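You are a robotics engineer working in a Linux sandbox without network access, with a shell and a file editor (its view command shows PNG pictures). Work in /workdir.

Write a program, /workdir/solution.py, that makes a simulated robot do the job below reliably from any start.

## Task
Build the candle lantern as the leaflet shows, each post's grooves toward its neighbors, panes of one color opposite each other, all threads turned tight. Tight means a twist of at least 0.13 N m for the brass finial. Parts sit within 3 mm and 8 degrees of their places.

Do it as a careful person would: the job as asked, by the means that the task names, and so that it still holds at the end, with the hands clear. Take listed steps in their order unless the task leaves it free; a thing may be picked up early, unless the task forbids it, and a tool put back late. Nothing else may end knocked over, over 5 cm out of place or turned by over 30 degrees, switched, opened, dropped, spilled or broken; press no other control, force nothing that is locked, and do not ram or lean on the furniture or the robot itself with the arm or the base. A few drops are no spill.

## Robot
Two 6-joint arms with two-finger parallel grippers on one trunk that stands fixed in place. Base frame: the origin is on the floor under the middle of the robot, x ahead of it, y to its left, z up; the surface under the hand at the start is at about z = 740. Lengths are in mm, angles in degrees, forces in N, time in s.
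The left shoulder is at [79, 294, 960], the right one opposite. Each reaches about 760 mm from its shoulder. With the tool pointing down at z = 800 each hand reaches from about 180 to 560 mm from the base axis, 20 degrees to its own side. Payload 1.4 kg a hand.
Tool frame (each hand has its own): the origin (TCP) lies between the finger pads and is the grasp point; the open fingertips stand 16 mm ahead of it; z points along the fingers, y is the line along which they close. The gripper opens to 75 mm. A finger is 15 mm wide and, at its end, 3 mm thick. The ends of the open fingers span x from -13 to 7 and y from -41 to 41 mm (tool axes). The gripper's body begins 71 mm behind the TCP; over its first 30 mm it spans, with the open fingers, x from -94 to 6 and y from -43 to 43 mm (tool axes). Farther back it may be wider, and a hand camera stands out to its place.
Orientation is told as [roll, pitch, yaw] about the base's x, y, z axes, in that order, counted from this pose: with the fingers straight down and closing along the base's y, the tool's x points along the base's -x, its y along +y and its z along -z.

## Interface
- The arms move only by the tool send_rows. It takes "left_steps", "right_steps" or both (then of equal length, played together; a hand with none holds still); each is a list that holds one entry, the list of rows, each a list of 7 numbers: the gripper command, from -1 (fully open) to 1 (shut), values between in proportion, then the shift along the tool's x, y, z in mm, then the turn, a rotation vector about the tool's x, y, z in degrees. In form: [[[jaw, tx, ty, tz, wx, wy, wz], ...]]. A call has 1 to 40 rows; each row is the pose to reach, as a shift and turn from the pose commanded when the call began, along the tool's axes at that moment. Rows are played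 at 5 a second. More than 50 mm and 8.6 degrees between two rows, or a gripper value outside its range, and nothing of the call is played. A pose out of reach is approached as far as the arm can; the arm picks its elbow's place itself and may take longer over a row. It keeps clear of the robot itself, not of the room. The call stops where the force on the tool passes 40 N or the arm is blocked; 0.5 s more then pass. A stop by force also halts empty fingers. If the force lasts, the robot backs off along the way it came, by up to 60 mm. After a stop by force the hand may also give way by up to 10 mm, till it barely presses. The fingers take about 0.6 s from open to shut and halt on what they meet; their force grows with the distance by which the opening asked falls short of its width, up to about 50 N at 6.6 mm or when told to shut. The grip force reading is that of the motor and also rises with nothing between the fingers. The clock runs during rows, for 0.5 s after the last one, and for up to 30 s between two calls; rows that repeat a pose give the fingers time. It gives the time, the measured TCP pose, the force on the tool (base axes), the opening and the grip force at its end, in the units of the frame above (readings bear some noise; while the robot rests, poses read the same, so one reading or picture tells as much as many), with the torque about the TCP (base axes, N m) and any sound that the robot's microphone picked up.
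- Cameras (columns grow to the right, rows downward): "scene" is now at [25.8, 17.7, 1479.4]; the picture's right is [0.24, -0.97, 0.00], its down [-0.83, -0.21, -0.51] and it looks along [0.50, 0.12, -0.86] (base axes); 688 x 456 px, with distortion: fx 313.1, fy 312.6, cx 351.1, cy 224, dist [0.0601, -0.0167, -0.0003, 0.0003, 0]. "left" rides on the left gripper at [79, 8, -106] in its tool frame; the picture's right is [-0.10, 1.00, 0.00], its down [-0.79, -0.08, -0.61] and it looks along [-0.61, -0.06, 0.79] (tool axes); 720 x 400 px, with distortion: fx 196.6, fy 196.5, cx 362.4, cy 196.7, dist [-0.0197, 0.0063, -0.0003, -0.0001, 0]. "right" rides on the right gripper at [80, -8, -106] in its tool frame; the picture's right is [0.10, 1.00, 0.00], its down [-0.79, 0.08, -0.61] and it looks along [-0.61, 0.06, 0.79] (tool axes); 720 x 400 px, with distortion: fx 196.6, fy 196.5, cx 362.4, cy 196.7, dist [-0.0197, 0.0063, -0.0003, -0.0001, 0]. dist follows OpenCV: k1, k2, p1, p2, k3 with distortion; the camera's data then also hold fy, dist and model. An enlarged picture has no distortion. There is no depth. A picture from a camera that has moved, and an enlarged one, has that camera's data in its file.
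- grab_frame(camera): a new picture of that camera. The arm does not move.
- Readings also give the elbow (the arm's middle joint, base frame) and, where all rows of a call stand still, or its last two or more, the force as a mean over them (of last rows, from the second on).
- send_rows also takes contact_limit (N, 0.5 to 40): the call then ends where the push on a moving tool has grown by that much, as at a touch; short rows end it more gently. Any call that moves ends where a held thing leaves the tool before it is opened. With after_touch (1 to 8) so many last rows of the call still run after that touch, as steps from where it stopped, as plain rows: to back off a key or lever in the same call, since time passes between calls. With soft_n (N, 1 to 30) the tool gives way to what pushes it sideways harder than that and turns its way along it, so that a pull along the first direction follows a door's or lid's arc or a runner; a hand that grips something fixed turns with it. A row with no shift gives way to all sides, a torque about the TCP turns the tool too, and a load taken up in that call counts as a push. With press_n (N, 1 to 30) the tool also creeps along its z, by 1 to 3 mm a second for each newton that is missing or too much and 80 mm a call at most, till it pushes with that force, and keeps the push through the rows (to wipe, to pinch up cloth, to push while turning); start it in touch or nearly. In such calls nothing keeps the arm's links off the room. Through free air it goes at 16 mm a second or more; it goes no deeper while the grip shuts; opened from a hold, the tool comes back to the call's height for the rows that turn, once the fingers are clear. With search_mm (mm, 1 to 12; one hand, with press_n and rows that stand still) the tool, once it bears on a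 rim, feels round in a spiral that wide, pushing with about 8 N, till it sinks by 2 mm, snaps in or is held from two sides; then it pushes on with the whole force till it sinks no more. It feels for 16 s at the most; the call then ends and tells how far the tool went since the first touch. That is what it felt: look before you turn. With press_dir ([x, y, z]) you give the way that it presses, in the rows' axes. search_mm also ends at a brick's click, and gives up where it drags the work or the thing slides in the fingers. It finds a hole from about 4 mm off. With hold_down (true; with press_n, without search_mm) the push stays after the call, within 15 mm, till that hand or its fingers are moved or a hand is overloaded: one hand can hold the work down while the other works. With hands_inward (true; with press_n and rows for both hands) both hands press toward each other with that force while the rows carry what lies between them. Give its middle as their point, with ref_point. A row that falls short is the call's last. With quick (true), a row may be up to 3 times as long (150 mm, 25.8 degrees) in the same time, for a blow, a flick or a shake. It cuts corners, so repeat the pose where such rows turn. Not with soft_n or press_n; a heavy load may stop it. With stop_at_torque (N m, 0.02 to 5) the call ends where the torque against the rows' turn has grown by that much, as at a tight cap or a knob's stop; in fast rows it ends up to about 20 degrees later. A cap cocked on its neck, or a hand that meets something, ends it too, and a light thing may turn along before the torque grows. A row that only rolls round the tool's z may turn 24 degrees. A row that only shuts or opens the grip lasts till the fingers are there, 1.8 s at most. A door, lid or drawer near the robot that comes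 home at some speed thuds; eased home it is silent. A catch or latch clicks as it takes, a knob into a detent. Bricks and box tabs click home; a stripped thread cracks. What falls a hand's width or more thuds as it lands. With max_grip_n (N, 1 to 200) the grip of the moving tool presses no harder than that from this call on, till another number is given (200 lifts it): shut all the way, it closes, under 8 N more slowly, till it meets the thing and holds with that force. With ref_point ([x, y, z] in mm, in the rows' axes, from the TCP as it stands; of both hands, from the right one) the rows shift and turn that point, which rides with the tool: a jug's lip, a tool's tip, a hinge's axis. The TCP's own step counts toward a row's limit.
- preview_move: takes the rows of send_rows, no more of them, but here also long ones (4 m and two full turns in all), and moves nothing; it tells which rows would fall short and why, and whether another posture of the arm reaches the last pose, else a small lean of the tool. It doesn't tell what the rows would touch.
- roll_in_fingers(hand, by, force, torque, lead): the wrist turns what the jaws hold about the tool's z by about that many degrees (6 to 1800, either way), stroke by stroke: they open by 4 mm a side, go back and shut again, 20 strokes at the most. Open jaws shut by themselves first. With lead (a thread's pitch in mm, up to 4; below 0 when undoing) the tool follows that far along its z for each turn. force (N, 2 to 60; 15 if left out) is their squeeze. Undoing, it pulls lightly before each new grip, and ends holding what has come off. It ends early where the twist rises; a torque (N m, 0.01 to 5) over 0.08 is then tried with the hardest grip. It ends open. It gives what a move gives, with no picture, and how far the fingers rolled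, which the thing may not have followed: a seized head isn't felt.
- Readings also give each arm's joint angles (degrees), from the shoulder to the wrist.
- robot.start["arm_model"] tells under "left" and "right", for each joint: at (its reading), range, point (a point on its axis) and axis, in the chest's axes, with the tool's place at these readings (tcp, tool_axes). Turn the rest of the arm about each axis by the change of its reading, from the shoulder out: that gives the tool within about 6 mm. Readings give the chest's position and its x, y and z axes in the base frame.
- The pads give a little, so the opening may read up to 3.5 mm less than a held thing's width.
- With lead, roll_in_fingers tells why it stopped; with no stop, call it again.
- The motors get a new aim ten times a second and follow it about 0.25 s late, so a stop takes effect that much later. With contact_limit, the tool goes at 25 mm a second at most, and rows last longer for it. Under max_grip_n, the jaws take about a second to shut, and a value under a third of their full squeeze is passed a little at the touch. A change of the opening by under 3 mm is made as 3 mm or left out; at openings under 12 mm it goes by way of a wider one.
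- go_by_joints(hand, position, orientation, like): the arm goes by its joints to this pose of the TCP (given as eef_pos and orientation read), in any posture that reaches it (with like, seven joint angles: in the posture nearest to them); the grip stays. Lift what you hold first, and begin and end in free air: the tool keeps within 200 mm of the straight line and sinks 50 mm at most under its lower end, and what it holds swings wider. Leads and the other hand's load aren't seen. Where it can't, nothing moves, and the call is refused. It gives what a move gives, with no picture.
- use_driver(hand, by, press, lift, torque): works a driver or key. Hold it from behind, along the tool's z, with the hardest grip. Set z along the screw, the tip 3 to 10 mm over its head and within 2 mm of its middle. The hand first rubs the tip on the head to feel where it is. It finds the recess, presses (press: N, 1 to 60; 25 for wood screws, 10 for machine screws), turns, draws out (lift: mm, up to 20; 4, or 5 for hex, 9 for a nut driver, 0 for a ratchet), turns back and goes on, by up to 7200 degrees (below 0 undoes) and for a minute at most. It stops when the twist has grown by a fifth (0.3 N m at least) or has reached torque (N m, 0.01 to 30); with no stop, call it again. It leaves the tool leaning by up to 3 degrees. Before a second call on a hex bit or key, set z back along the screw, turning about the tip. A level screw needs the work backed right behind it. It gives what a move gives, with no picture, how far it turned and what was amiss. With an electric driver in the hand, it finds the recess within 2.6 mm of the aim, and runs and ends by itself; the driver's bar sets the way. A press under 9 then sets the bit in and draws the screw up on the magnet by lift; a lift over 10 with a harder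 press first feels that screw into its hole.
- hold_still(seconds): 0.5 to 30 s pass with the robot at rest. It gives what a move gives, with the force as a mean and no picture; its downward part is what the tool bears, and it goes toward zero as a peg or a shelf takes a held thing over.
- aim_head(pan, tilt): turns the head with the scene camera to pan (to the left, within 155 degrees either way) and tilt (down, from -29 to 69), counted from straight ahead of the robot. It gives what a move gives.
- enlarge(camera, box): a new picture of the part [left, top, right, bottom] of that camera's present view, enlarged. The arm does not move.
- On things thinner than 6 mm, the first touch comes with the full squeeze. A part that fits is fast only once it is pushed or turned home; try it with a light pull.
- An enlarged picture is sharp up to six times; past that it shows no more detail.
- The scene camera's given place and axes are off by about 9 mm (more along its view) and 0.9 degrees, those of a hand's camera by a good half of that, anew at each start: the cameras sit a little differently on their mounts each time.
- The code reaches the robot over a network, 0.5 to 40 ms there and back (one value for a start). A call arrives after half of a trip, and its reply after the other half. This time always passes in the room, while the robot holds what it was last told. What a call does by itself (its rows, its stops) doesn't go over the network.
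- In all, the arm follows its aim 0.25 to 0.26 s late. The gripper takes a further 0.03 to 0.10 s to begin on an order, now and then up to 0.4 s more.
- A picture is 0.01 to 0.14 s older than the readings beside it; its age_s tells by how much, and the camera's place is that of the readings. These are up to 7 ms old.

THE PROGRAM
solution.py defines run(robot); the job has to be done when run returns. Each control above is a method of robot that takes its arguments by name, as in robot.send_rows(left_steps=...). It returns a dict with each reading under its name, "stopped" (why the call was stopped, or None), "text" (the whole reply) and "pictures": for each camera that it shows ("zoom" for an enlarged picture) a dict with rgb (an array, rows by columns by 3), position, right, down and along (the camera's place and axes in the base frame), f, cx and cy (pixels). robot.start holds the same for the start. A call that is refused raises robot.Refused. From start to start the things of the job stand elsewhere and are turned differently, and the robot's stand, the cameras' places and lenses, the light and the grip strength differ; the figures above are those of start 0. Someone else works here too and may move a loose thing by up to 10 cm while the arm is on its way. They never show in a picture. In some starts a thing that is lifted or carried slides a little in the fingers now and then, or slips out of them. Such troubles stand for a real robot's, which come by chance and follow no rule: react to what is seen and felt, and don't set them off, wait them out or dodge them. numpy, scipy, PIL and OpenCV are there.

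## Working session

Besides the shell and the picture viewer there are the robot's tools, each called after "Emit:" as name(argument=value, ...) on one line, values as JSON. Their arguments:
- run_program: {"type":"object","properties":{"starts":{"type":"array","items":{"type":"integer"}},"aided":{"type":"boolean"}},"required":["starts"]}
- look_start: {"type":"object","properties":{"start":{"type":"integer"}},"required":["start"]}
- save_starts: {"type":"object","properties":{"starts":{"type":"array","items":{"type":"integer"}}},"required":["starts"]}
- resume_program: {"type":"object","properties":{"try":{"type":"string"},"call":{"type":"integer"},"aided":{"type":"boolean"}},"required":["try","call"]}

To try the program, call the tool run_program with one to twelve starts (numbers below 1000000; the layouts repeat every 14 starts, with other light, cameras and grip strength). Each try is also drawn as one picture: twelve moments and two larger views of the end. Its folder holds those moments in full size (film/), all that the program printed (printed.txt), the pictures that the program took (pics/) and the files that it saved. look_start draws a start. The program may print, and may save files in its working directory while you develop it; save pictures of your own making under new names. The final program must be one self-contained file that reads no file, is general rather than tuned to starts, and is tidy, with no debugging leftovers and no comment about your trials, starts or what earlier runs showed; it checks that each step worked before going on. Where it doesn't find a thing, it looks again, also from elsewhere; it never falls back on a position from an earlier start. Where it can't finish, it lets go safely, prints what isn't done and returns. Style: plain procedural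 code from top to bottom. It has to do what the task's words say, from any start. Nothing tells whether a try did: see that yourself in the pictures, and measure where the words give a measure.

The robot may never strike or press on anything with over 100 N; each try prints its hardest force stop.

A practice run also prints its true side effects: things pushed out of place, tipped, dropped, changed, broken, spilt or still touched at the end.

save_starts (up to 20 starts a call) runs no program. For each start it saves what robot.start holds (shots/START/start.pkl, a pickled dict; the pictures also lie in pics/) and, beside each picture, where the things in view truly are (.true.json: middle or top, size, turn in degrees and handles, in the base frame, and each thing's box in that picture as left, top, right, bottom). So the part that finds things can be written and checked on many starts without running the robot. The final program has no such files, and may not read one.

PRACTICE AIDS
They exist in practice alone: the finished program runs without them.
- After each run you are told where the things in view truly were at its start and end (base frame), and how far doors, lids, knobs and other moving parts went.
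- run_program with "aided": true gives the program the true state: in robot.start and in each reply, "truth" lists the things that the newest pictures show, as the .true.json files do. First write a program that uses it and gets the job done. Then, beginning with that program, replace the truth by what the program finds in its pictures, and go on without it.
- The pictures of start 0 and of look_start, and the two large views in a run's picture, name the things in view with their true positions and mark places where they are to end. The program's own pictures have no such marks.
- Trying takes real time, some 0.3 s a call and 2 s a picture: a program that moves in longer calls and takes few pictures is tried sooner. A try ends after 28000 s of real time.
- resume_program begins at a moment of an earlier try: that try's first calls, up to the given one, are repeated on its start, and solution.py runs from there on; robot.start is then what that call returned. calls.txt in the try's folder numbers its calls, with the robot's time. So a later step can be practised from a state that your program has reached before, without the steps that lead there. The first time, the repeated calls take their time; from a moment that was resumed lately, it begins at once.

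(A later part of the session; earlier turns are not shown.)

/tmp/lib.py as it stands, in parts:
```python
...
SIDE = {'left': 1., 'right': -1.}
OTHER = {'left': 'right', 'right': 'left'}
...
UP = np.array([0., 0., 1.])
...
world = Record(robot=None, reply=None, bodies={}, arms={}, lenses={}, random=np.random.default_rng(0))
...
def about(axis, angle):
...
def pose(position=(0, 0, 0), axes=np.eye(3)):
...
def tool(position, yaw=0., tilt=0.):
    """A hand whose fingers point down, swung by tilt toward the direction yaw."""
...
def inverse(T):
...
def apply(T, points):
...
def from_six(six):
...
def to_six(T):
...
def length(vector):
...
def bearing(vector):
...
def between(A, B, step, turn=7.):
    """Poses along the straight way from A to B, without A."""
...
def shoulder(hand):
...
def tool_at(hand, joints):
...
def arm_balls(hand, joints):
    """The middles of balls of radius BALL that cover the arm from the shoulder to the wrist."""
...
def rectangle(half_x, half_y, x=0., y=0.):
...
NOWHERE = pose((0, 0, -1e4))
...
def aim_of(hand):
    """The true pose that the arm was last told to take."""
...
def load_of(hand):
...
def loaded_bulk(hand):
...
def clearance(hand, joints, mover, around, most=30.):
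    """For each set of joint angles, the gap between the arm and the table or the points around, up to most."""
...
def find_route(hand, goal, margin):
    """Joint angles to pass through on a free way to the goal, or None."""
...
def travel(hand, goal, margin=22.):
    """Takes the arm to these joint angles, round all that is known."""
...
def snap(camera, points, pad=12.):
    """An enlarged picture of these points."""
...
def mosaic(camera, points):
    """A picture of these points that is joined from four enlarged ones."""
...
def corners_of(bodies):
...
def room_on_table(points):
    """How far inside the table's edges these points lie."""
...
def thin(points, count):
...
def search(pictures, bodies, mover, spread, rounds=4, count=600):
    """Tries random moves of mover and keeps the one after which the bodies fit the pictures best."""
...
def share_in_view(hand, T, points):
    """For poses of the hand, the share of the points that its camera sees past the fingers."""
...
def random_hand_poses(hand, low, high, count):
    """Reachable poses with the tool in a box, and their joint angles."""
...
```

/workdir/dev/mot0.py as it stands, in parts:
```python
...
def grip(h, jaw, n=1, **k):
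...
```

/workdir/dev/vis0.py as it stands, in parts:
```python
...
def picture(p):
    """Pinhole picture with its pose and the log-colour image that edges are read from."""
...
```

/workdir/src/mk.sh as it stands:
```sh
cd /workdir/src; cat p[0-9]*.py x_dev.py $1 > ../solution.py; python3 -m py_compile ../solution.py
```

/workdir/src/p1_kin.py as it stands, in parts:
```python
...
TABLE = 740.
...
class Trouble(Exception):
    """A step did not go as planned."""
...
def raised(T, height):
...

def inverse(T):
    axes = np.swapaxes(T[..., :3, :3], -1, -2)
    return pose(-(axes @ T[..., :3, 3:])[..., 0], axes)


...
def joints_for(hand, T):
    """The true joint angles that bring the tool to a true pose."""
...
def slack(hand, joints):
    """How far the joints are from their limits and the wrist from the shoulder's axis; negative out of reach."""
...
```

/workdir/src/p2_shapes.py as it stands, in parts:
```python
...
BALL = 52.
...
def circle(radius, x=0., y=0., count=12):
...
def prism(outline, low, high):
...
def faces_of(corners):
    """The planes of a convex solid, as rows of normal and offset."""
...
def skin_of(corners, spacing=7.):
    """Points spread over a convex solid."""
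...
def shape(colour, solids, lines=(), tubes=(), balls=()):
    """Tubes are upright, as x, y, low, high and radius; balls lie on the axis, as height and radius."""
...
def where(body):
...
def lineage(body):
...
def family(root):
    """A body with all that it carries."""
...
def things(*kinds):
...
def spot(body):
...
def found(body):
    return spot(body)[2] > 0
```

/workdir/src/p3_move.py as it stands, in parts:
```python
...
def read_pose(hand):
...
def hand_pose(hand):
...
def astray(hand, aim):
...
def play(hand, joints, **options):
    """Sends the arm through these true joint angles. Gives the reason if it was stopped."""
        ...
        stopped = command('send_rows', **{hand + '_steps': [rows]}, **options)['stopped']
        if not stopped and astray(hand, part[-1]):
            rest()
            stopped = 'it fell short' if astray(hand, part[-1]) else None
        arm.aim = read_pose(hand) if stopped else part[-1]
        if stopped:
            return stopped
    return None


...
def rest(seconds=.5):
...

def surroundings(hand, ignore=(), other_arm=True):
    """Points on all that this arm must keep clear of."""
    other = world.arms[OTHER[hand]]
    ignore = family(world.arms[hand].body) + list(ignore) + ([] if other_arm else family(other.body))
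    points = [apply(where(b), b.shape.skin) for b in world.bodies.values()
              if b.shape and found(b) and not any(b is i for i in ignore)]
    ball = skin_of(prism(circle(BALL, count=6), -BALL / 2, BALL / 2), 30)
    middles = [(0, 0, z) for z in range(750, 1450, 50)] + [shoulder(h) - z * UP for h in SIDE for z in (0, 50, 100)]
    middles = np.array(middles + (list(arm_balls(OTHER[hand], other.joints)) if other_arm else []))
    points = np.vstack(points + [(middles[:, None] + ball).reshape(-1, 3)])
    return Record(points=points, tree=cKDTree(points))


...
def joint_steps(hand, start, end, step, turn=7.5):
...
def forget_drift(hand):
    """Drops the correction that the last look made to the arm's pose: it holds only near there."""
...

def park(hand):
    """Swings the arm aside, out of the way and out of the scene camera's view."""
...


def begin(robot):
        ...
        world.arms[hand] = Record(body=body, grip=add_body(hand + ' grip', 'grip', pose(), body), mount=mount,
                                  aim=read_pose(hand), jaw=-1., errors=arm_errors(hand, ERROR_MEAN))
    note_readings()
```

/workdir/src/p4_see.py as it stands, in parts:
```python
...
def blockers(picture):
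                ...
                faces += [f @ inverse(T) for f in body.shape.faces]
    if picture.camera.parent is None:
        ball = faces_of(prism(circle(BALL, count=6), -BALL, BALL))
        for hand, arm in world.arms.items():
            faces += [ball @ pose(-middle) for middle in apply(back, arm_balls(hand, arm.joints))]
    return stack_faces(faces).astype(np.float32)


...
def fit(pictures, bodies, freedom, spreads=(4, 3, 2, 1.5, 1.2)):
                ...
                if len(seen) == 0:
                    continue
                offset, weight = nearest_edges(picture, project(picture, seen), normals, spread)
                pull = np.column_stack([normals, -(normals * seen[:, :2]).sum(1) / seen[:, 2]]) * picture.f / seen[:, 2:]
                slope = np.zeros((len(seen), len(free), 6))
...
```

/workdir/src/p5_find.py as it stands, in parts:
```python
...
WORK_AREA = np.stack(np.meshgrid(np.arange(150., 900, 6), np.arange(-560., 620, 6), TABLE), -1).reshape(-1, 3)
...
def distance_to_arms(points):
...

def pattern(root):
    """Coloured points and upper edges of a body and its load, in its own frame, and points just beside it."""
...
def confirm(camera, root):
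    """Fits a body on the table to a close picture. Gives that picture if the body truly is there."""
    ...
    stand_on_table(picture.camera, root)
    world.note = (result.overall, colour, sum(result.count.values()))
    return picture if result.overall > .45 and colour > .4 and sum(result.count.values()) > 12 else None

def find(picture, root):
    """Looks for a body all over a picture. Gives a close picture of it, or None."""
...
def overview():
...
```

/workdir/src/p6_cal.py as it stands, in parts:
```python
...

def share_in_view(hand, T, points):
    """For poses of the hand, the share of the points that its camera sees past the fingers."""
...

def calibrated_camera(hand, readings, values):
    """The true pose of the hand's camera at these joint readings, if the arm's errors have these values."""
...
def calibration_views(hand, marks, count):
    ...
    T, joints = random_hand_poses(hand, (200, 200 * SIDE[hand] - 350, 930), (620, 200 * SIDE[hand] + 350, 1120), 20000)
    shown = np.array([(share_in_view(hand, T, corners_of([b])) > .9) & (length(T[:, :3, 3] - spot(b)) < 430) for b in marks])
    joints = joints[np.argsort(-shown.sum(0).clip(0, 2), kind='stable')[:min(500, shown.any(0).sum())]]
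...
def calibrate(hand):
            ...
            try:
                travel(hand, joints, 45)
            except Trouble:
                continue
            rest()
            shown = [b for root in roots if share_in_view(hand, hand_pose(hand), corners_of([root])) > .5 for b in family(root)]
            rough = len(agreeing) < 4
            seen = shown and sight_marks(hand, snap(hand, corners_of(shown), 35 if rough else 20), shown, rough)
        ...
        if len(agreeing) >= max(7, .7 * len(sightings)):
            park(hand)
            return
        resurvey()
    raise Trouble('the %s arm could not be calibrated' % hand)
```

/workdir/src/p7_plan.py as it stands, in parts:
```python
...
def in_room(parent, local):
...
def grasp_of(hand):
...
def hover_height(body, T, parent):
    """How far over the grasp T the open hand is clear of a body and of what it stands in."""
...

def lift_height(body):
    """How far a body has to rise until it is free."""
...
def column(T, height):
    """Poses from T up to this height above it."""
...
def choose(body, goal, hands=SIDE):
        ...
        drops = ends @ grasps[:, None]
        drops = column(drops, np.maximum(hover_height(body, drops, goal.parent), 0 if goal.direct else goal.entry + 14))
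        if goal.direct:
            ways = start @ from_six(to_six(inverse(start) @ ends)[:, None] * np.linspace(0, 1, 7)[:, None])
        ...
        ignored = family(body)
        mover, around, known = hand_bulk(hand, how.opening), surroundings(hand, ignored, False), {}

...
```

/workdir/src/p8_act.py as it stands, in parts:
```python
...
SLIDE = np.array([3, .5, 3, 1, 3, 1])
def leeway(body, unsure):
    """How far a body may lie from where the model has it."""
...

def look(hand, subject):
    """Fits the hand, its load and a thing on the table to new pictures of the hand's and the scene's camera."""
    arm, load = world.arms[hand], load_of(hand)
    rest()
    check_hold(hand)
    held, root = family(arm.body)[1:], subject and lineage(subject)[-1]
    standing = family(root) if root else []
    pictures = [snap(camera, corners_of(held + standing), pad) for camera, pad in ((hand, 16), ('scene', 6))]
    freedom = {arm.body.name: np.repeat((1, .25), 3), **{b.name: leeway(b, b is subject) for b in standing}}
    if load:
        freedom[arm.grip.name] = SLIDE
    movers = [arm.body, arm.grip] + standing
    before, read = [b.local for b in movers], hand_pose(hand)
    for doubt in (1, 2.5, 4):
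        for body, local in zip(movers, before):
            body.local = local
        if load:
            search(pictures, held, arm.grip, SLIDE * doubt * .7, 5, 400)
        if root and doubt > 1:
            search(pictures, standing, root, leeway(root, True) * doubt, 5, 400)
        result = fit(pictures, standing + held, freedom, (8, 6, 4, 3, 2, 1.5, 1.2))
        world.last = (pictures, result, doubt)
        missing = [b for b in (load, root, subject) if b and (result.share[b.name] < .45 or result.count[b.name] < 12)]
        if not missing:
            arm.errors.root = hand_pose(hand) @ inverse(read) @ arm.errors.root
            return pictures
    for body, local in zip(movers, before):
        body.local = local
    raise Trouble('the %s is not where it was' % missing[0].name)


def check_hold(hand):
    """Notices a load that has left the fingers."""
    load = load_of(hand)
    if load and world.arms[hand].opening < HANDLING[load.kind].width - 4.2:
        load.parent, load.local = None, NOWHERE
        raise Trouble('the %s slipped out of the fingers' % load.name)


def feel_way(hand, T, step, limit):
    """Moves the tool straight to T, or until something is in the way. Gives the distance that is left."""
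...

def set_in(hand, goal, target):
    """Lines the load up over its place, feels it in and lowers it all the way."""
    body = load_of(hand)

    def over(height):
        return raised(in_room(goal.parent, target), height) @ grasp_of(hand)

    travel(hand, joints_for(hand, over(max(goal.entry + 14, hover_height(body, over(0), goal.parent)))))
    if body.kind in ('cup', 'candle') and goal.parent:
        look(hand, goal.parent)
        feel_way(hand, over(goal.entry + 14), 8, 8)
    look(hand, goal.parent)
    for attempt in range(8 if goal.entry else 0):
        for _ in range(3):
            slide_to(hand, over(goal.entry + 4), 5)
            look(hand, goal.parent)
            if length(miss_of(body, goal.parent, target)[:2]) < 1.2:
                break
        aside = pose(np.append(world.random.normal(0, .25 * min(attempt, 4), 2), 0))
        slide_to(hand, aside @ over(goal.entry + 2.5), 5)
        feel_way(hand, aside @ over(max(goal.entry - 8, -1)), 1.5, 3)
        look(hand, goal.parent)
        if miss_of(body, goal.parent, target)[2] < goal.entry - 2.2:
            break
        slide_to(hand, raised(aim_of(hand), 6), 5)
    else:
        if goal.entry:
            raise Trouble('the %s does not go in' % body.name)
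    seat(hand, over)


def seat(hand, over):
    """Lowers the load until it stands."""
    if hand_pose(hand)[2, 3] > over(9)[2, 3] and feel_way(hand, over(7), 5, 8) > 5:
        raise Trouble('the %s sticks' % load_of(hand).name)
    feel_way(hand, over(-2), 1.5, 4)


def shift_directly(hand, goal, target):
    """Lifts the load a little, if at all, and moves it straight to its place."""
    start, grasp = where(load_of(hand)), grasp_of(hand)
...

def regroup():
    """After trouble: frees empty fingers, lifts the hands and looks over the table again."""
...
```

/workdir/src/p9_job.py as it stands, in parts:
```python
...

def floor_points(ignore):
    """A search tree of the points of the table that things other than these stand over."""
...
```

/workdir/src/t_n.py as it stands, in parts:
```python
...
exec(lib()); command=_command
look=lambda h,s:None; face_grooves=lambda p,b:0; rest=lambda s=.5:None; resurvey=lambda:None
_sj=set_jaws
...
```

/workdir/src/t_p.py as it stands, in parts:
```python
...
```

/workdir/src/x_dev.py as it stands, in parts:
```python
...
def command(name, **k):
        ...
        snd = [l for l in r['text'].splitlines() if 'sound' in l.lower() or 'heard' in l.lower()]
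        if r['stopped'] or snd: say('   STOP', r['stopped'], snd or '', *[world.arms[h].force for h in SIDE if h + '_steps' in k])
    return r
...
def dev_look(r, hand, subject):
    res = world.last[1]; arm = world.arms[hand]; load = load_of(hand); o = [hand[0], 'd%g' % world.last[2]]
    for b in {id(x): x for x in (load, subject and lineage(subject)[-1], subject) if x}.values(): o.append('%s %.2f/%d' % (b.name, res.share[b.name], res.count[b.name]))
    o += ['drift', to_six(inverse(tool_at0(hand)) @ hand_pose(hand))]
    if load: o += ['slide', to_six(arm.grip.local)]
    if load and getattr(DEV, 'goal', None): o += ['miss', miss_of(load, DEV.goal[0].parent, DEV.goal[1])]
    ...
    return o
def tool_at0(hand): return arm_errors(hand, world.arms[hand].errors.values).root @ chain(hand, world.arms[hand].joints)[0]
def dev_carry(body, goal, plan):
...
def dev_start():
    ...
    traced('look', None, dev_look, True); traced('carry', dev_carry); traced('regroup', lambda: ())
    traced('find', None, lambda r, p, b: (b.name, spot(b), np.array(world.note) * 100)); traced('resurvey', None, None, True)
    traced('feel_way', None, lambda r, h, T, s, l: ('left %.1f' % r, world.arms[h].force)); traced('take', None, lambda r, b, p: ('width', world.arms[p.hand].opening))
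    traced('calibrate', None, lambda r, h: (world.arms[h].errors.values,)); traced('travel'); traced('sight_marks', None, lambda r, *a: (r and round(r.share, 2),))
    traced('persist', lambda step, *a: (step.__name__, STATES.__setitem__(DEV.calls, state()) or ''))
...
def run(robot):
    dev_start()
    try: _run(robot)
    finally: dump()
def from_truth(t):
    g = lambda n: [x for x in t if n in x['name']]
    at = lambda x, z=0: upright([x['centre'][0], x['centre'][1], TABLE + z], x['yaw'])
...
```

View /workdir/v/p.png

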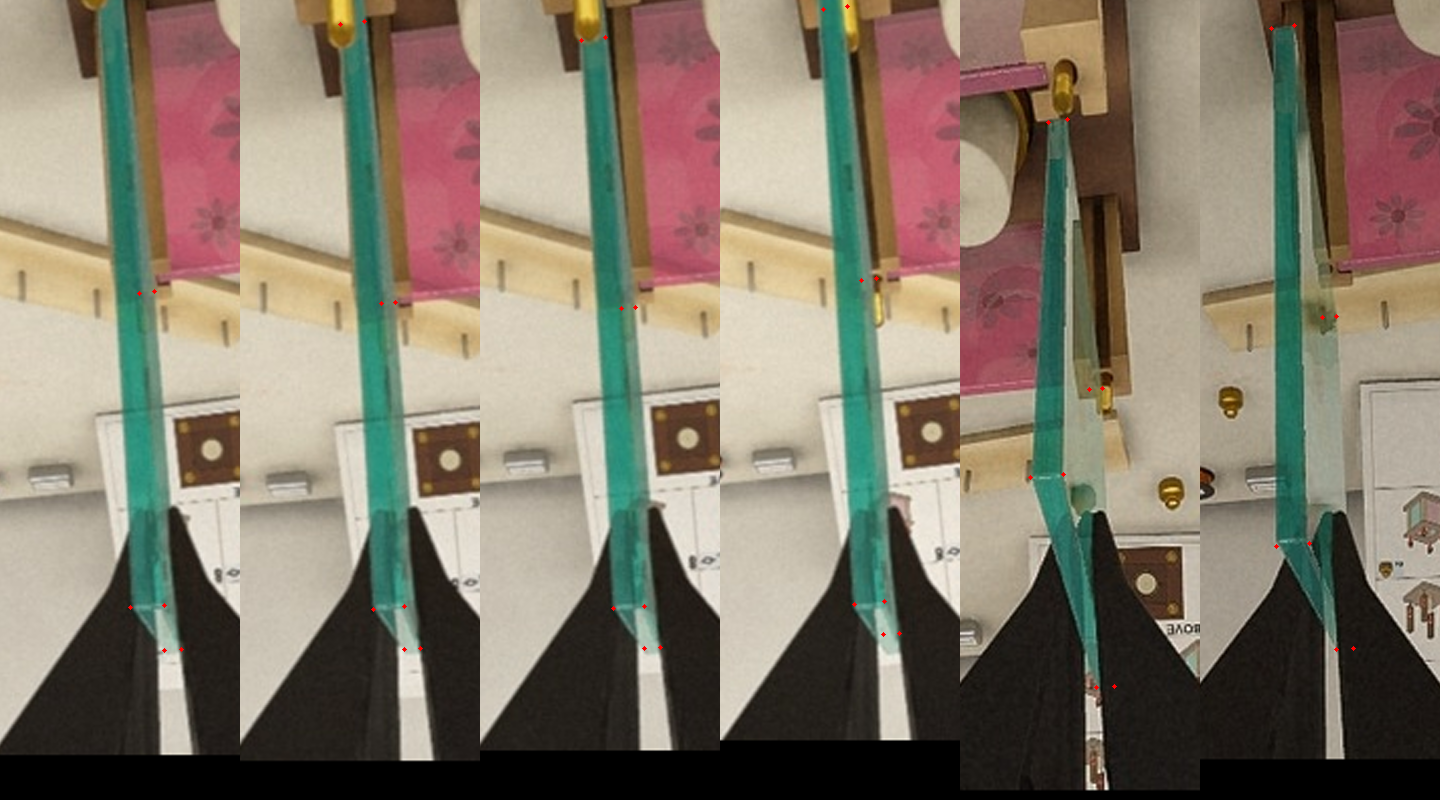

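```bash
cd /workdir/src && python3 - <<'E'
import re
def sub(f,a,b):
    s=open(f).read(); assert a in s,(f,a); open(f,'w').write(s.replace(a,b,1))
sub('p3_move.py','''        if not stopped and astray(hand, part[-1]):
            rest()
            stopped = 'it fell short' if astray(hand, part[-1]) else None
        arm.aim = read_pose(hand) if stopped else part[-1]
        if stopped:
            return stopped
    return None
''','''        arm.aim = where_stopped(hand, part, stopped) if stopped else part[-1]
        if not stopped and astray(hand, part[-1]):
            rest()
            stopped = 'it fell short' if astray(hand, part[-1]) else None
        if stopped:
            return stopped
    return None


def where_stopped(hand, poses, reason):
    """The commanded pose after a stop: on the rows' line if the stop was asked for, else only roughly known."""
    arm = world.arms[hand]
    if 'as was asked' not in reason:
        arm.rests = 0
        return read_pose(hand)
    ends = np.concatenate([arm.aim[None], poses])
    line = np.concatenate([ends[:1]] + [between(a, b, .3, .3) for a, b in zip(ends, ends[1:])])
    return line[length(to_six(inverse(line) @ read_pose(hand))).argmin()]


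def settle(hand):
    """Lets the arm come to rest. Rows count from the commanded pose, which is not told: the readings refine it."""
    arm = world.arms[hand]
    rest()
    arm.rests = min(arm.rests + 1, 12)
    gain = np.repeat((max(1 / arm.rests, .6), 1 / arm.rests), 3)
    arm.aim = arm.aim @ from_six(gain * to_six(inverse(arm.aim) @ read_pose(hand)))
''')
sub('p3_move.py','''def surroundings(hand, ignore=(), other_arm=True):
    """Points on all that this arm must keep clear of."""
    other = world.arms[OTHER[hand]]
    ignore = family(world.arms[hand].body) + list(ignore) + ([] if other_arm else family(other.body))
    points = [apply(where(b), b.shape.skin) for b in world.bodies.values()
              if b.shape and found(b) and not any(b is i for i in ignore)]
    ball = skin_of(prism(circle(BALL, count=6), -BALL / 2, BALL / 2), 30)
    middles = [(0, 0, z) for z in range(750, 1450, 50)] + [shoulder(h) - z * UP for h in SIDE for z in (0, 50, 100)]
    middles = np.array(middles + (list(arm_balls(OTHER[hand], other.joints)) if other_arm else []))
    points = np.vstack(points + [(middles[:, None] + ball).reshape(-1, 3)])
    return Record(points=points, tree=cKDTree(points))
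''','''def surroundings(hand, ignore=(), postures=None):
    """Points on all that this arm must keep clear of. The other arm counts as it stands, or in these postures."""
    other = OTHER[hand]
    points = [apply(where(b), b.shape.skin) for b in standing() if not any(b is i for i in ignore)]
    middles = [(0, 0, z) for z in range(750, 1450, 50)] + [shoulder(h) - z * UP for h in SIDE for z in (0, 50, 100)]
    for joints in [world.arms[other].joints] if postures is None else postures:
        move = tool_at(other, joints) @ inverse(hand_pose(other))
        points += [apply(move @ where(b), b.shape.skin) for b in family(world.arms[other].body)]
        middles += list(arm_balls(other, joints))
    ball = skin_of(prism(circle(BALL, count=6), -BALL / 2, BALL / 2), 30)
    points = np.vstack(points + [(np.array(middles)[:, None] + ball).reshape(-1, 3)])
    return Record(points=points, tree=cKDTree(points))
''')
sub('p3_move.py',"aim=read_pose(hand), jaw=-1.,","aim=read_pose(hand), rests=1, jaw=-1.,")
sub('p2_shapes.py','''    return spot(body)[2] > 0
''','''    return spot(body)[2] > 0


def standing():
    """The things that are known to be on the table or on each other."""
    return [b for b in things() if found(b) and lineage(b)[-1].kind != 'hand']
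''')
sub('p7_plan.py',"surroundings(hand, ignored, False)","surroundings(hand, ignored, [])")
sub('p4_see.py','''    if picture.camera.parent is None:
        ball = faces_of(prism(circle(BALL, count=6), -BALL, BALL))
        for hand, arm in world.arms.items():
            faces += [ball @ pose(-middle) for middle in apply(back, arm_balls(hand, arm.joints))]
''','''    ball = faces_of(prism(circle(BALL, count=6), -BALL, BALL))
    for hand, arm in world.arms.items():
        if hand != picture.camera.name:
            faces += [ball @ pose(-middle) for middle in apply(back, arm_balls(hand, arm.joints))]
''')
sub('p6_cal.py','''                continue
            rest()
''','''                continue
            settle(hand)
''')
E
grep -n "ASTRAY\|fell short" /workdir/runs/01[345]_*/trace.txt /workdir/runs/01[34]_*/printed.txt 2>/dev/null | cut -c1-300 | head; grep -h "STOP" /workdir/runs/015*/trace.txt | grep -v touch | cut -c1-300 | head
```

```text
/workdir/runs/015_start42/trace.txt:234: 583  695s    ASTRAY [-12.6   0.9  -7.1   0.5  -3.   -0.8] [ 60.2  20.7  77.8  58.4 119.   56.2] [ 60.2  19.1  78.1  57.2 121.2  55.7] clock: 695.1|left_eef_pos: [324.6, -51.3, 1015.2]|left_orientation: [-6.9, -39.0, 5.2]|left_force: [-4.2, 1.1, 15.7]|left_ft_
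/workdir/runs/015_start42/trace.txt:235: 584  696s    ASTRAY [-13.    0.9  -6.7   0.5  -3.1  -0.8] [ 60.2  20.7  77.8  58.4 119.   56.2] [ 60.2  19.2  78.1  57.2 121.3  55.8] clock: 696.1|left_eef_pos: [325.1, -51.3, 1015.1]|left_orientation: [-6.9, -39.1, 5.3]|left_force: [-4.9, 1.4, 14.9]|left_mea
/workdir/runs/015_start42/trace.txt:236: 584  696s   carry TROUBLE the left arm was stopped: it fell short
/workdir/runs/015_start42/trace.txt:238: 585  704s    ASTRAY [-4.4 -4.3 -5.1 -2.2 -0.1  2.2] [-91.  -17.2 104.4  57.9  88.7  -4.6] [-87.9 -16.9 102.7  59.   92.7  -4.2] clock: 704.5|left_eef_pos: [59.6, 586.0, 1068.3]|left_orientation: [5.6, -34.8, 82.8]|left_force: [0.7, -0.4, -1.7]|left_ft_torque:
/workdir/runs/015_start42/trace.txt:239: 586  706s    ASTRAY [-4.6 -4.5 -5.1 -2.1 -0.1  2.2] [-91.  -17.2 104.4  57.9  88.7  -4.6] [-87.9 -16.8 102.7  59.   92.6  -4.2] clock: 705.5|left_eef_pos: [59.8, 586.1, 1068.4]|left_orientation: [5.5, -34.8, 82.8]|left_force: [0.9, -0.2, -0.9]|left_mean force
/workdir/runs/015_start42/trace.txt:240: 586  706s   travel TROUBLE the left arm was stopped: it fell short
/workdir/runs/015_start42/trace.txt:241: 586  706s   resurvey TROUBLE the left arm was stopped: it fell short
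/workdir/runs/015_start42/trace.txt:242: 586  706s   regroup TROUBLE the left arm was stopped: it fell short
/workdir/runs/015_start42/trace.txt:243: 586  706s   persist TROUBLE the left arm was stopped: it fell short
/workdir/runs/014_start33/printed.txt:11:<run_path>.Trouble: the left arm was stopped: fell short
```

```bash
cd /workdir/src
cat > /tmp/ed.py <<'E'
def sub(f,a,b):
    f='/workdir/src/'+f; s=open(f).read(); assert a in s,(f,a); open(f,'w').write(s.replace(a,b,1))
def redef(f,name,text):
    import re
    f='/workdir/src/'+f; s=open(f).read(); m=re.search(r'^def %s\(.*?(?=^\S|\Z)'%name,s,re.S|re.M) 
    m=re.search(r'^def %s\(.*?\n(?=\n\n\S|\n*\Z)'%name,s,re.S|re.M); assert m,name
    open(f,'w').write(s[:m.start()]+text.strip('\n')+'\n'+s[m.end():])
E
cp /tmp/ed.py /workdir/src/ed.py
python3 - <<'E'
from ed import *
redef('p1_kin.py','inverse','''
def inverse(T):
    return np.linalg.inv(T)
''')
redef('p8_act.py','look','''
def look(hand, subject):
    """Fits the hands, the load and a thing on the table to new pictures of all cameras that face them."""
    arm, load = world.arms[hand], load_of(hand)
    settle(hand)
    check_hold(hand)
    held, root = family(arm.body)[1:], subject and lineage(subject)[-1]
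    fixed = family(root) if root else []
    points = corners_of(held + fixed)
    hands = [h for h in SIDE if h == hand or share_in_view(h, hand_pose(h), points) > .3]
    pictures = [snap(h, points, 16) for h in hands] + [snap('scene', points, 6)]
    freedom = {**{h + ' hand': np.repeat((1, .25), 3) for h in hands}, **{b.name: leeway(b, b is subject) for b in fixed}}
    if load:
        freedom[arm.grip.name] = SLIDE
    before = {name: world.bodies[name].local for name in freedom}
    for doubt in (1, 2.5, 4):
        if root and doubt > 1:
            search(pictures, fixed, root, leeway(root, True) * doubt, 5, 400)
        if load:
            fit(pictures, fixed, freedom, (6, 4))
            search(pictures, held, arm.grip, SLIDE * doubt * .7, 5, 400)
        result = fit(pictures, fixed + held, freedom, (6, 4, 3, 2, 1.5, 1.2))
        missing = [b for b in (load, root, subject) if b and (result.share[b.name] < .5 or result.count[b.name] < 12)]
        if not missing:
            for h in hands:
                errors = world.arms[h].errors
                errors.root = hand_pose(h) @ inverse(before[h + ' hand']) @ errors.root
            return pictures
        for name, local in before.items():
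            world.bodies[name].local = local
    raise Trouble('the %s is not where it was' % missing[0].name)


def watch(hand, points, across, postures):
    """Brings this hand's camera to where it sees points at the other hand's work, looking along across if it can.

    It keeps clear of the other arm in these postures. Where it finds no such place, it stays where it is.
    """
    middle = points.mean(0)
    T, joints = random_hand_poses(hand, middle + (-200, -260, 0), middle + (200, 260, 200), 30000)
    eyes = (T @ world.bodies[hand].local)[:, :3, 3]
    sights = (middle - eyes) / length(middle - eyes)[:, None]
    costs = (1 - np.abs(sights @ across)) + np.abs(length(middle - eyes) - 230) / 400 + np.maximum(20 - slack(hand, joints), 0) / 50
    costs[share_in_view(hand, T, points) < 1] = np.inf
    best = np.argsort(costs)[:min(np.isfinite(costs).sum(), 300)]
    mover, around = loaded_bulk(hand), surroundings(hand, postures=postures)
    rays = eyes[best, None] + (middle - eyes[best])[:, None] * np.linspace(0, .65, 8)[:, None]
    best = best[around.tree.query(rays)[0].min(-1) > 20]
    for i in best[clearance(hand, joints[best], mover, around, 45) > 40][:3]:
        if find_route(hand, joints[i], 30) is not None:
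            travel(hand, joints[i], 30)
            settle(hand)
            return
''')
redef('p8_act.py','set_in','''
def set_in(hand, goal, target):
    """Lines the load up over its place, feels it in and lowers it all the way."""
    body = load_of(hand)

    def over(height):
        return raised(in_room(goal.parent, target), height) @ grasp_of(hand)

    hover = approach_height(body, in_room(goal.parent, target), grasp_of(hand), goal.parent)
    travel(hand, joints_for(hand, over(hover)))
    if goal.entry:
        mouth = apply(raised(in_room(goal.parent, target), goal.entry - 25), prism(body.shape.box[:4, :2] * .5, 0, 60))
        watch(OTHER[hand], mouth, over(0)[:3, 1], joints_for(hand, over(np.linspace(0, hover, 4))))
    look(hand, goal.parent)
    if hover > goal.entry + 40:
        slide_to(hand, over(hover - 4), 5)
        feel_way(hand, over(goal.entry + 14), 8, 6)
        look(hand, goal.parent)
    for attempt in range(8 if goal.entry else 0):
        line_up(hand, goal, target, over)
        aside = pose(np.append(world.random.normal(0, .25 * min(attempt, 4), 2), 0))
        feel_way(hand, aside @ over(goal.entry + 2.5), 3, 3)
        feel_way(hand, aside @ over(max(goal.entry - 8, -1)), 1.5, 3)
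        look(hand, goal.parent)
        if miss_of(body, goal.parent, target)[2] < goal.entry - 2.2:
            break
        slide_to(hand, raised(aim_of(hand), 6), 5)
    else:
        if goal.entry:
            raise Trouble('the %s does not go in' % body.name)
    seat(hand, over)


def line_up(hand, goal, target, over):
    """Brings the load to just above its place, until the pictures show it in line."""
    body = load_of(hand)
    for _ in range(4):
        slide_to(hand, over(max(miss_of(body, goal.parent, target)[2] - 1, goal.entry + 5)), 5)
        feel_way(hand, over(goal.entry + 5), 4, 4)
        look(hand, goal.parent)
        if length(miss_of(body, goal.parent, target)[:2]) < 1:
            break
''')
sub('p7_plan.py','''def lift_height(body):''','''def approach_height(body, T, grasp, parent):
    """How far over its place T a carried body, and the open hand after it, are clear of all that belongs to the parent."""
    top = corners_of(family(lineage(parent)[-1]))[:, 2].max() if parent else TABLE
    return np.maximum(top - T[..., 2, 3] + 14, hover_height(body, T @ grasp, parent))


def lift_height(body):''')
sub('p7_plan.py','''        drops = column(drops, np.maximum(hover_height(body, drops, goal.parent), 0 if goal.direct else goal.entry + 14))
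''','''        drops = column(drops, hover_height(body, drops, goal.parent) if goal.direct else approach_height(body, ends, grasps[:, None], goal.parent))
''')
sub('p5_find.py',"    world.note = (result.overall, colour, sum(result.count.values()))\n","")
sub('x_dev.py',"traced('find', None, lambda r, p, b: (b.name, spot(b), np.array(world.note) * 100))","traced('find', None, lambda r, p, b: (b.name, spot(b), '%.2f' % DEV.fit.overall)); traced('watch', None, lambda r, h, p, a, q: (h, 'dist %.0f along %.2f' % (length(spot(world.bodies[h]) - p.mean(0)), abs(a @ (spot(world.bodies[h]) - p.mean(0))) / length(spot(world.bodies[h]) - p.mean(0)))))")
sub('x_dev.py',"""    res = world.last[1]; arm = world.arms[hand]; load = load_of(hand); o = [hand[0], 'd%g' % world.last[2]]""","""    res = DEV.fit; arm = world.arms[hand]; load = load_of(hand); o = [hand[0], 'n%d' % len(r)]""")
sub('x_dev.py',"""    o += ['drift', to_six(inverse(tool_at0(hand)) @ hand_pose(hand))]
""","""    o += ['drift %.1f/%.1f' % tuple(length(to_six(inverse(tool_at0(hand)) @ hand_pose(hand)).reshape(2, 3))), 'off %.1f' % length(read_pose(hand)[:3, 3] - arm.aim[:3, 3])]
""")
sub('x_dev.py',"""def tool_at0(""","""_fit = fit
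def fit(*a, **k):
    DEV.fit = _fit(*a, **k); return DEV.fit
def tool_at0(""")
sub('x_dev.py',"""say('   STOP', r['stopped'], snd""","""say('   STOP', (r['stopped'] or '').split('(')[0][8:] + 'touch' if 'as was asked' in (r['stopped'] or '') else r['stopped'], snd""")
sub('x_dev.py',"""    try: _run(robot)
    finally: dump()""","""    try: _run(robot)
    except Exception as e:
        import traceback; say('CRASH', traceback.format_exc()); print('CRASH', repr(e)[:200])
    finally: dump()""")
sub('x_dev.py',"""traced('travel'); traced('sight_marks', None, lambda r, *a: (r and round(r.share, 2),))""","traced('travel')")
E
sed -n 1,30p p8_act.py >/dev/null; sh mk.sh; python3 t_n.py 0 5 2>&1 | tail -5
```

```text
L0 [330.   0.] 19s sim 607  fr:r10/4^ ba:l20/0^ cu:l25/2 ca:l30/0 po:r25/0 po:l35/0 po:l40/0 po:r35/3 po:r20/0* pi:l25/0 pi:l35/1 te:l30/0 te:l35/1 fr:r10/1 fi:r15/2 fi:r15/2 fi:l30/2 fi:r35/2
L5 [300. -30.] 31s sim 629  fr:r10/4^ ba:l20/0^ cu:l25/2 ca:l30/0 po:r25/0 po:r25/0 po:r35/0 po:l40/4 po:r20/0* pi:l25/0 pi:l30/1 te:l30/0 te:l40/1 fr:r10/1 fi:l15/2 fi:r15/2 fi:r0/2 fi:r40/2
```

```bash
cd /workdir/src && python3 - <<'E'
from ed import *
s=open('p6_cal.py').read()
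a=s.index('def share_in_view'); b=s.index('def calibrated_camera')
s=s[:a]+s[b:]; open('p6_cal.py','w').write(s)
redef('p5_find.py','resurvey','''
def in_view(hand, T, points):
    """For poses of the hand, which of the points its camera sees past the fingers."""
    seen = apply(inverse(T @ world.bodies[hand].local), points)
    x, y = np.moveaxis(seen[..., :2] / np.maximum(seen[..., 2:], 1), -1, 0)
    return (seen[..., 2] > 60) & (np.abs(x) < 1.2) & (y > -.92) & (y < -.12)


def in_sight(eyes, points, around, near=8.):
    """For each eye, which of the points it has a free line of sight to."""
    ways = eyes[..., None, :] - points
    steps = np.arange(near, 200, 6.)[:, None] / length(ways)[..., None, None]
    return around.tree.query(points[:, None] + ways[..., None, :] * steps, distance_upper_bound=7)[0].min(-1) > 6


def random_hand_poses(hand, low, high, count):
    """Reachable poses with the tool in a box, and their joint angles."""
    position = world.random.uniform(low, high, (count, 3))
    yaw = bearing(position - shoulder(hand)) + world.random.uniform(-110, 110, count)
    T = tool(position, yaw, world.random.uniform(-10, 75, count)) @ pose(axes=about([1, 0, 0], world.random.normal(0, 14, count)))
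    joints = joints_for(hand, T)
    reached = slack(hand, joints) > 5
    return T[reached], joints[reached]


def best_view(hand, points, weights):
    """The joint angles from which the hand's camera sees most of these points, and which of them it sees."""
    T, joints = random_hand_poses(hand, (200, 200 * SIDE[hand] - 380, 950), (680, 200 * SIDE[hand] + 380, 1120), 6000)
    eyes, around = (T @ world.bodies[hand].local)[:, :3, 3], surroundings(hand)
    shown = in_view(hand, T, points) & (length(points - eyes[:, None]) < 1.5 * (eyes[:, None, 2] - TABLE))
    best = thin(np.argsort(-(shown @ weights))[:150], 60)
    best = best[clearance(hand, joints[best], loaded_bulk(hand), around, 45) > 40]
    if len(best) == 0:
        raise Trouble('the %s hand has nowhere to look from' % hand)
    shown = shown[best] & in_sight(eyes[best], points, around)
    return joints[best][(shown @ weights).argmax()], shown[(shown @ weights).argmax()]


def seek_from_above(lost, last_places):
    """Looks for things with the hand cameras, first where the scene camera cannot see."""
    points = WORK_AREA[(distance_to_arms(WORK_AREA) < 720) & (room_on_table(WORK_AREA) > 10)] + 12 * UP
    points = points[floor_points().query(points[:, :2])[0] > 12]
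    hidden = ~in_sight(spot(world.bodies['scene']), points, surroundings('left'))
    points = np.vstack([thin(points[hidden], 110), thin(points, 90)])
    weights = np.where(np.arange(len(points)) < min(hidden.sum(), 110), 1, .15)
    for place in last_places:
        weights *= 1 + 4 * (length(points - place) < 110)
    hands = [hand for hand, arm in world.arms.items() if arm.calibrated and not load_of(hand)]
    for _ in range(8 if hands else 0):
        if all(map(found, lost)):
            break
        views = {hand: best_view(hand, points, weights) for hand in hands}
        hand = max(hands, key=lambda h: views[h][1] @ weights)
        joints, shown = views[hand]
        weights[shown] *= .05
        if shown.any() and try_travel(hand, joints, 35):
            picture = mosaic(hand, np.vstack([points[shown] + offset for offset in prism(rectangle(30, 30), -12, 60)]))
            for root in lost:
                if not found(root):
                    find(picture, root)
    for hand in hands:
        park(hand)


def resurvey():
    """With both arms aside, checks that the loose things are where the model has them, and seeks those that are not."""
    for hand in SIDE:
        park(hand)
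    rest()
    lost, last_places = [], []
    for root in [b for b in things() if b.parent is None]:
        place = spot(root)
        if not found(root) or not confirm('scene', root):
            root.local = NOWHERE
            lost.append(root)
            last_places.append(place)
    if lost:
        picture = overview()
        lost = [root for root in lost if not find(picture, root)]
    if lost:
        seek_from_above(lost, last_places)
''')
sub('p5_find.py','''def pattern(root):''','''def floor_points(ignore=()):
    """A search tree of the points of the table that things other than these stand over."""
    ignore = [b for root in ignore for b in family(root)]
    return cKDTree(np.vstack([apply(where(b), b.shape.skin)[:, :2] for b in standing() if not any(b is i for i in ignore)]))


def pattern(root):''')
redef('p9_job.py','floor_points','#X')
sub('p9_job.py','#X\n\n\n','')
sub('p3_move.py','''def park(hand):''','''def try_travel(hand, goal, margin):
    """Goes to a place to look from, and comes to rest there. Gives whether there was a way."""
    forget_drift(hand)
    route = find_route(hand, goal, margin)
    if route is not None:
        follow(hand, route)
        settle(hand)
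    return route is not None


def park(hand):''')
redef('p3_move.py','travel','''
def follow(hand, route):
    step = 30. if load_of(hand) else 45.
    ends = [world.arms[hand].joints] + list(route)
    stopped = play(hand, np.vstack([joint_steps(hand, a, b, step) for a, b in zip(ends, ends[1:])]))
    if stopped:
        raise Trouble('the %s arm was stopped: %s' % (hand, stopped))


def travel(hand, goal, margin=22.):
    """Takes the arm to these joint angles, round all that is known."""
    forget_drift(hand)
    route = None if np.isnan(goal).any() else find_route(hand, goal, margin)
    if route is None:
        raise Trouble('no free way for the %s arm' % hand)
    follow(hand, route)
''')
sub('p3_move.py',"rests=1, jaw=-1.,","rests=1, jaw=-1., calibrated=False,")
sub('p6_cal.py','''            try:
                travel(hand, joints, 45)
            except Trouble:
                continue
            settle(hand)
''','''            if not try_travel(hand, joints, 45):
                continue
''')
sub('p6_cal.py',"share_in_view(hand, hand_pose(hand), corners_of([root])) > .5","in_view(hand, hand_pose(hand), corners_of([root])).mean() > .5")
sub('p6_cal.py',"(share_in_view(hand, T, corners_of([b])) > .9)","in_view(hand, T, corners_of([b])).all(-1)")
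sub('p6_cal.py','''            park(hand)
            return
''','''            world.arms[hand].calibrated = True
            park(hand)
            return
''')
sub('p8_act.py',"share_in_view(h, hand_pose(h), points) > .3","in_view(h, hand_pose(h), points).mean() > .3")
sub('p8_act.py',"costs[share_in_view(hand, T, points) < 1] = np.inf","costs[~in_view(hand, T, points).all(-1)] = np.inf")
sub('p8_act.py','''    rays = eyes[best, None] + (middle - eyes[best])[:, None] * np.linspace(0, .65, 8)[:, None]
    best = best[around.tree.query(rays)[0].min(-1) > 20]
    for i in best[clearance(hand, joints[best], mover, around, 45) > 40][:3]:
        if find_route(hand, joints[i], 30) is not None:
            travel(hand, joints[i], 30)
            settle(hand)
            return
''','''    best = best[in_sight(eyes[best], points, around, 120).all(-1)]
    for i in best[clearance(hand, joints[best], mover, around, 45) > 40][:3]:
        if try_travel(hand, joints[i], 30):
            return
''')
sub('x_dev.py',"traced('travel')","traced('follow'); traced('seek_from_above', lambda l, p: ([b.name for b in l],))")
sub('x_dev.py',"traced('follow')","traced('follow', None); traced('travel')")
E
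grep -n share_in_view *.py | grep -v '^t_'; sed -i 's/^look=lambda/settle=lambda h:None; look=lambda/' t_n.py; cat >> t_n.py <<'E'
E
python3 - <<'E'
s=open('/workdir/src/t_n.py').read()
s=s.replace("def regroup()","""_watch=watch
def watch(h,p,a,q):
    _watch(h,p,a,q); v=spot(world.bodies[h])-p.mean(0); world.o+='(%d %.1f)'%(length(v),abs(a@v)/length(v))
def regroup()""")
open('/workdir/src/t_n.py','w').write(s)
E
sh mk.sh; python3 t_n.py 0 5 2>&1 | tail -5
```

```text
e_settle.py:10:        seen = [b for b in marks if share_in_view(h, hand_pose(h), corners_of([b])) > .3]
e_survey.py:18:            seen = [b for b in marks if share_in_view(h, hand_pose(h), corners_of([b])) > .5]
L0 [330.   0.] 18s sim 597  fr:r10/4^ ba:l20/0^ cu:l25/2(244 0.9) ca:l30/0(235 0.9) po:r25/0(256 0.7) po:l35/0(231 1.0) po:l40/0(239 0.9) po:r35/3(236 0.9) po:r20/0* pi:l25/0(274 0.8) pi:l35/1(237 1.0) te:l30/0(252 1.0) te:l35/1(226 1.0) fr:r10/1(560 0.5) fi:r15/2(225 1.0) fi:r15/2(223 1.0) fi:l30/2(237 1.0) fi:r35/2(228 1.0)
L5 [300. -30.] 32s sim 634  fr:r10/4^ ba:l20/0^ cu:l25/2(300 0.9) ca:l30/0(242 0.8) po:r25/0(256 0.7) po:r25/0(225 0.9) po:r35/0(230 1.0) po:l40/4(245 1.0) po:r20/0* pi:l25/0(270 0.8) pi:l30/1(235 0.9) te:l30/0(251 1.0) te:l40/1(230 0.9) fr:r10/1(234 1.0) fi:l15/2(230 1.0) fi:r15/2(241 0.9) fi:r0/2(244 1.0) fi:r40/2(222 0.8)
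```

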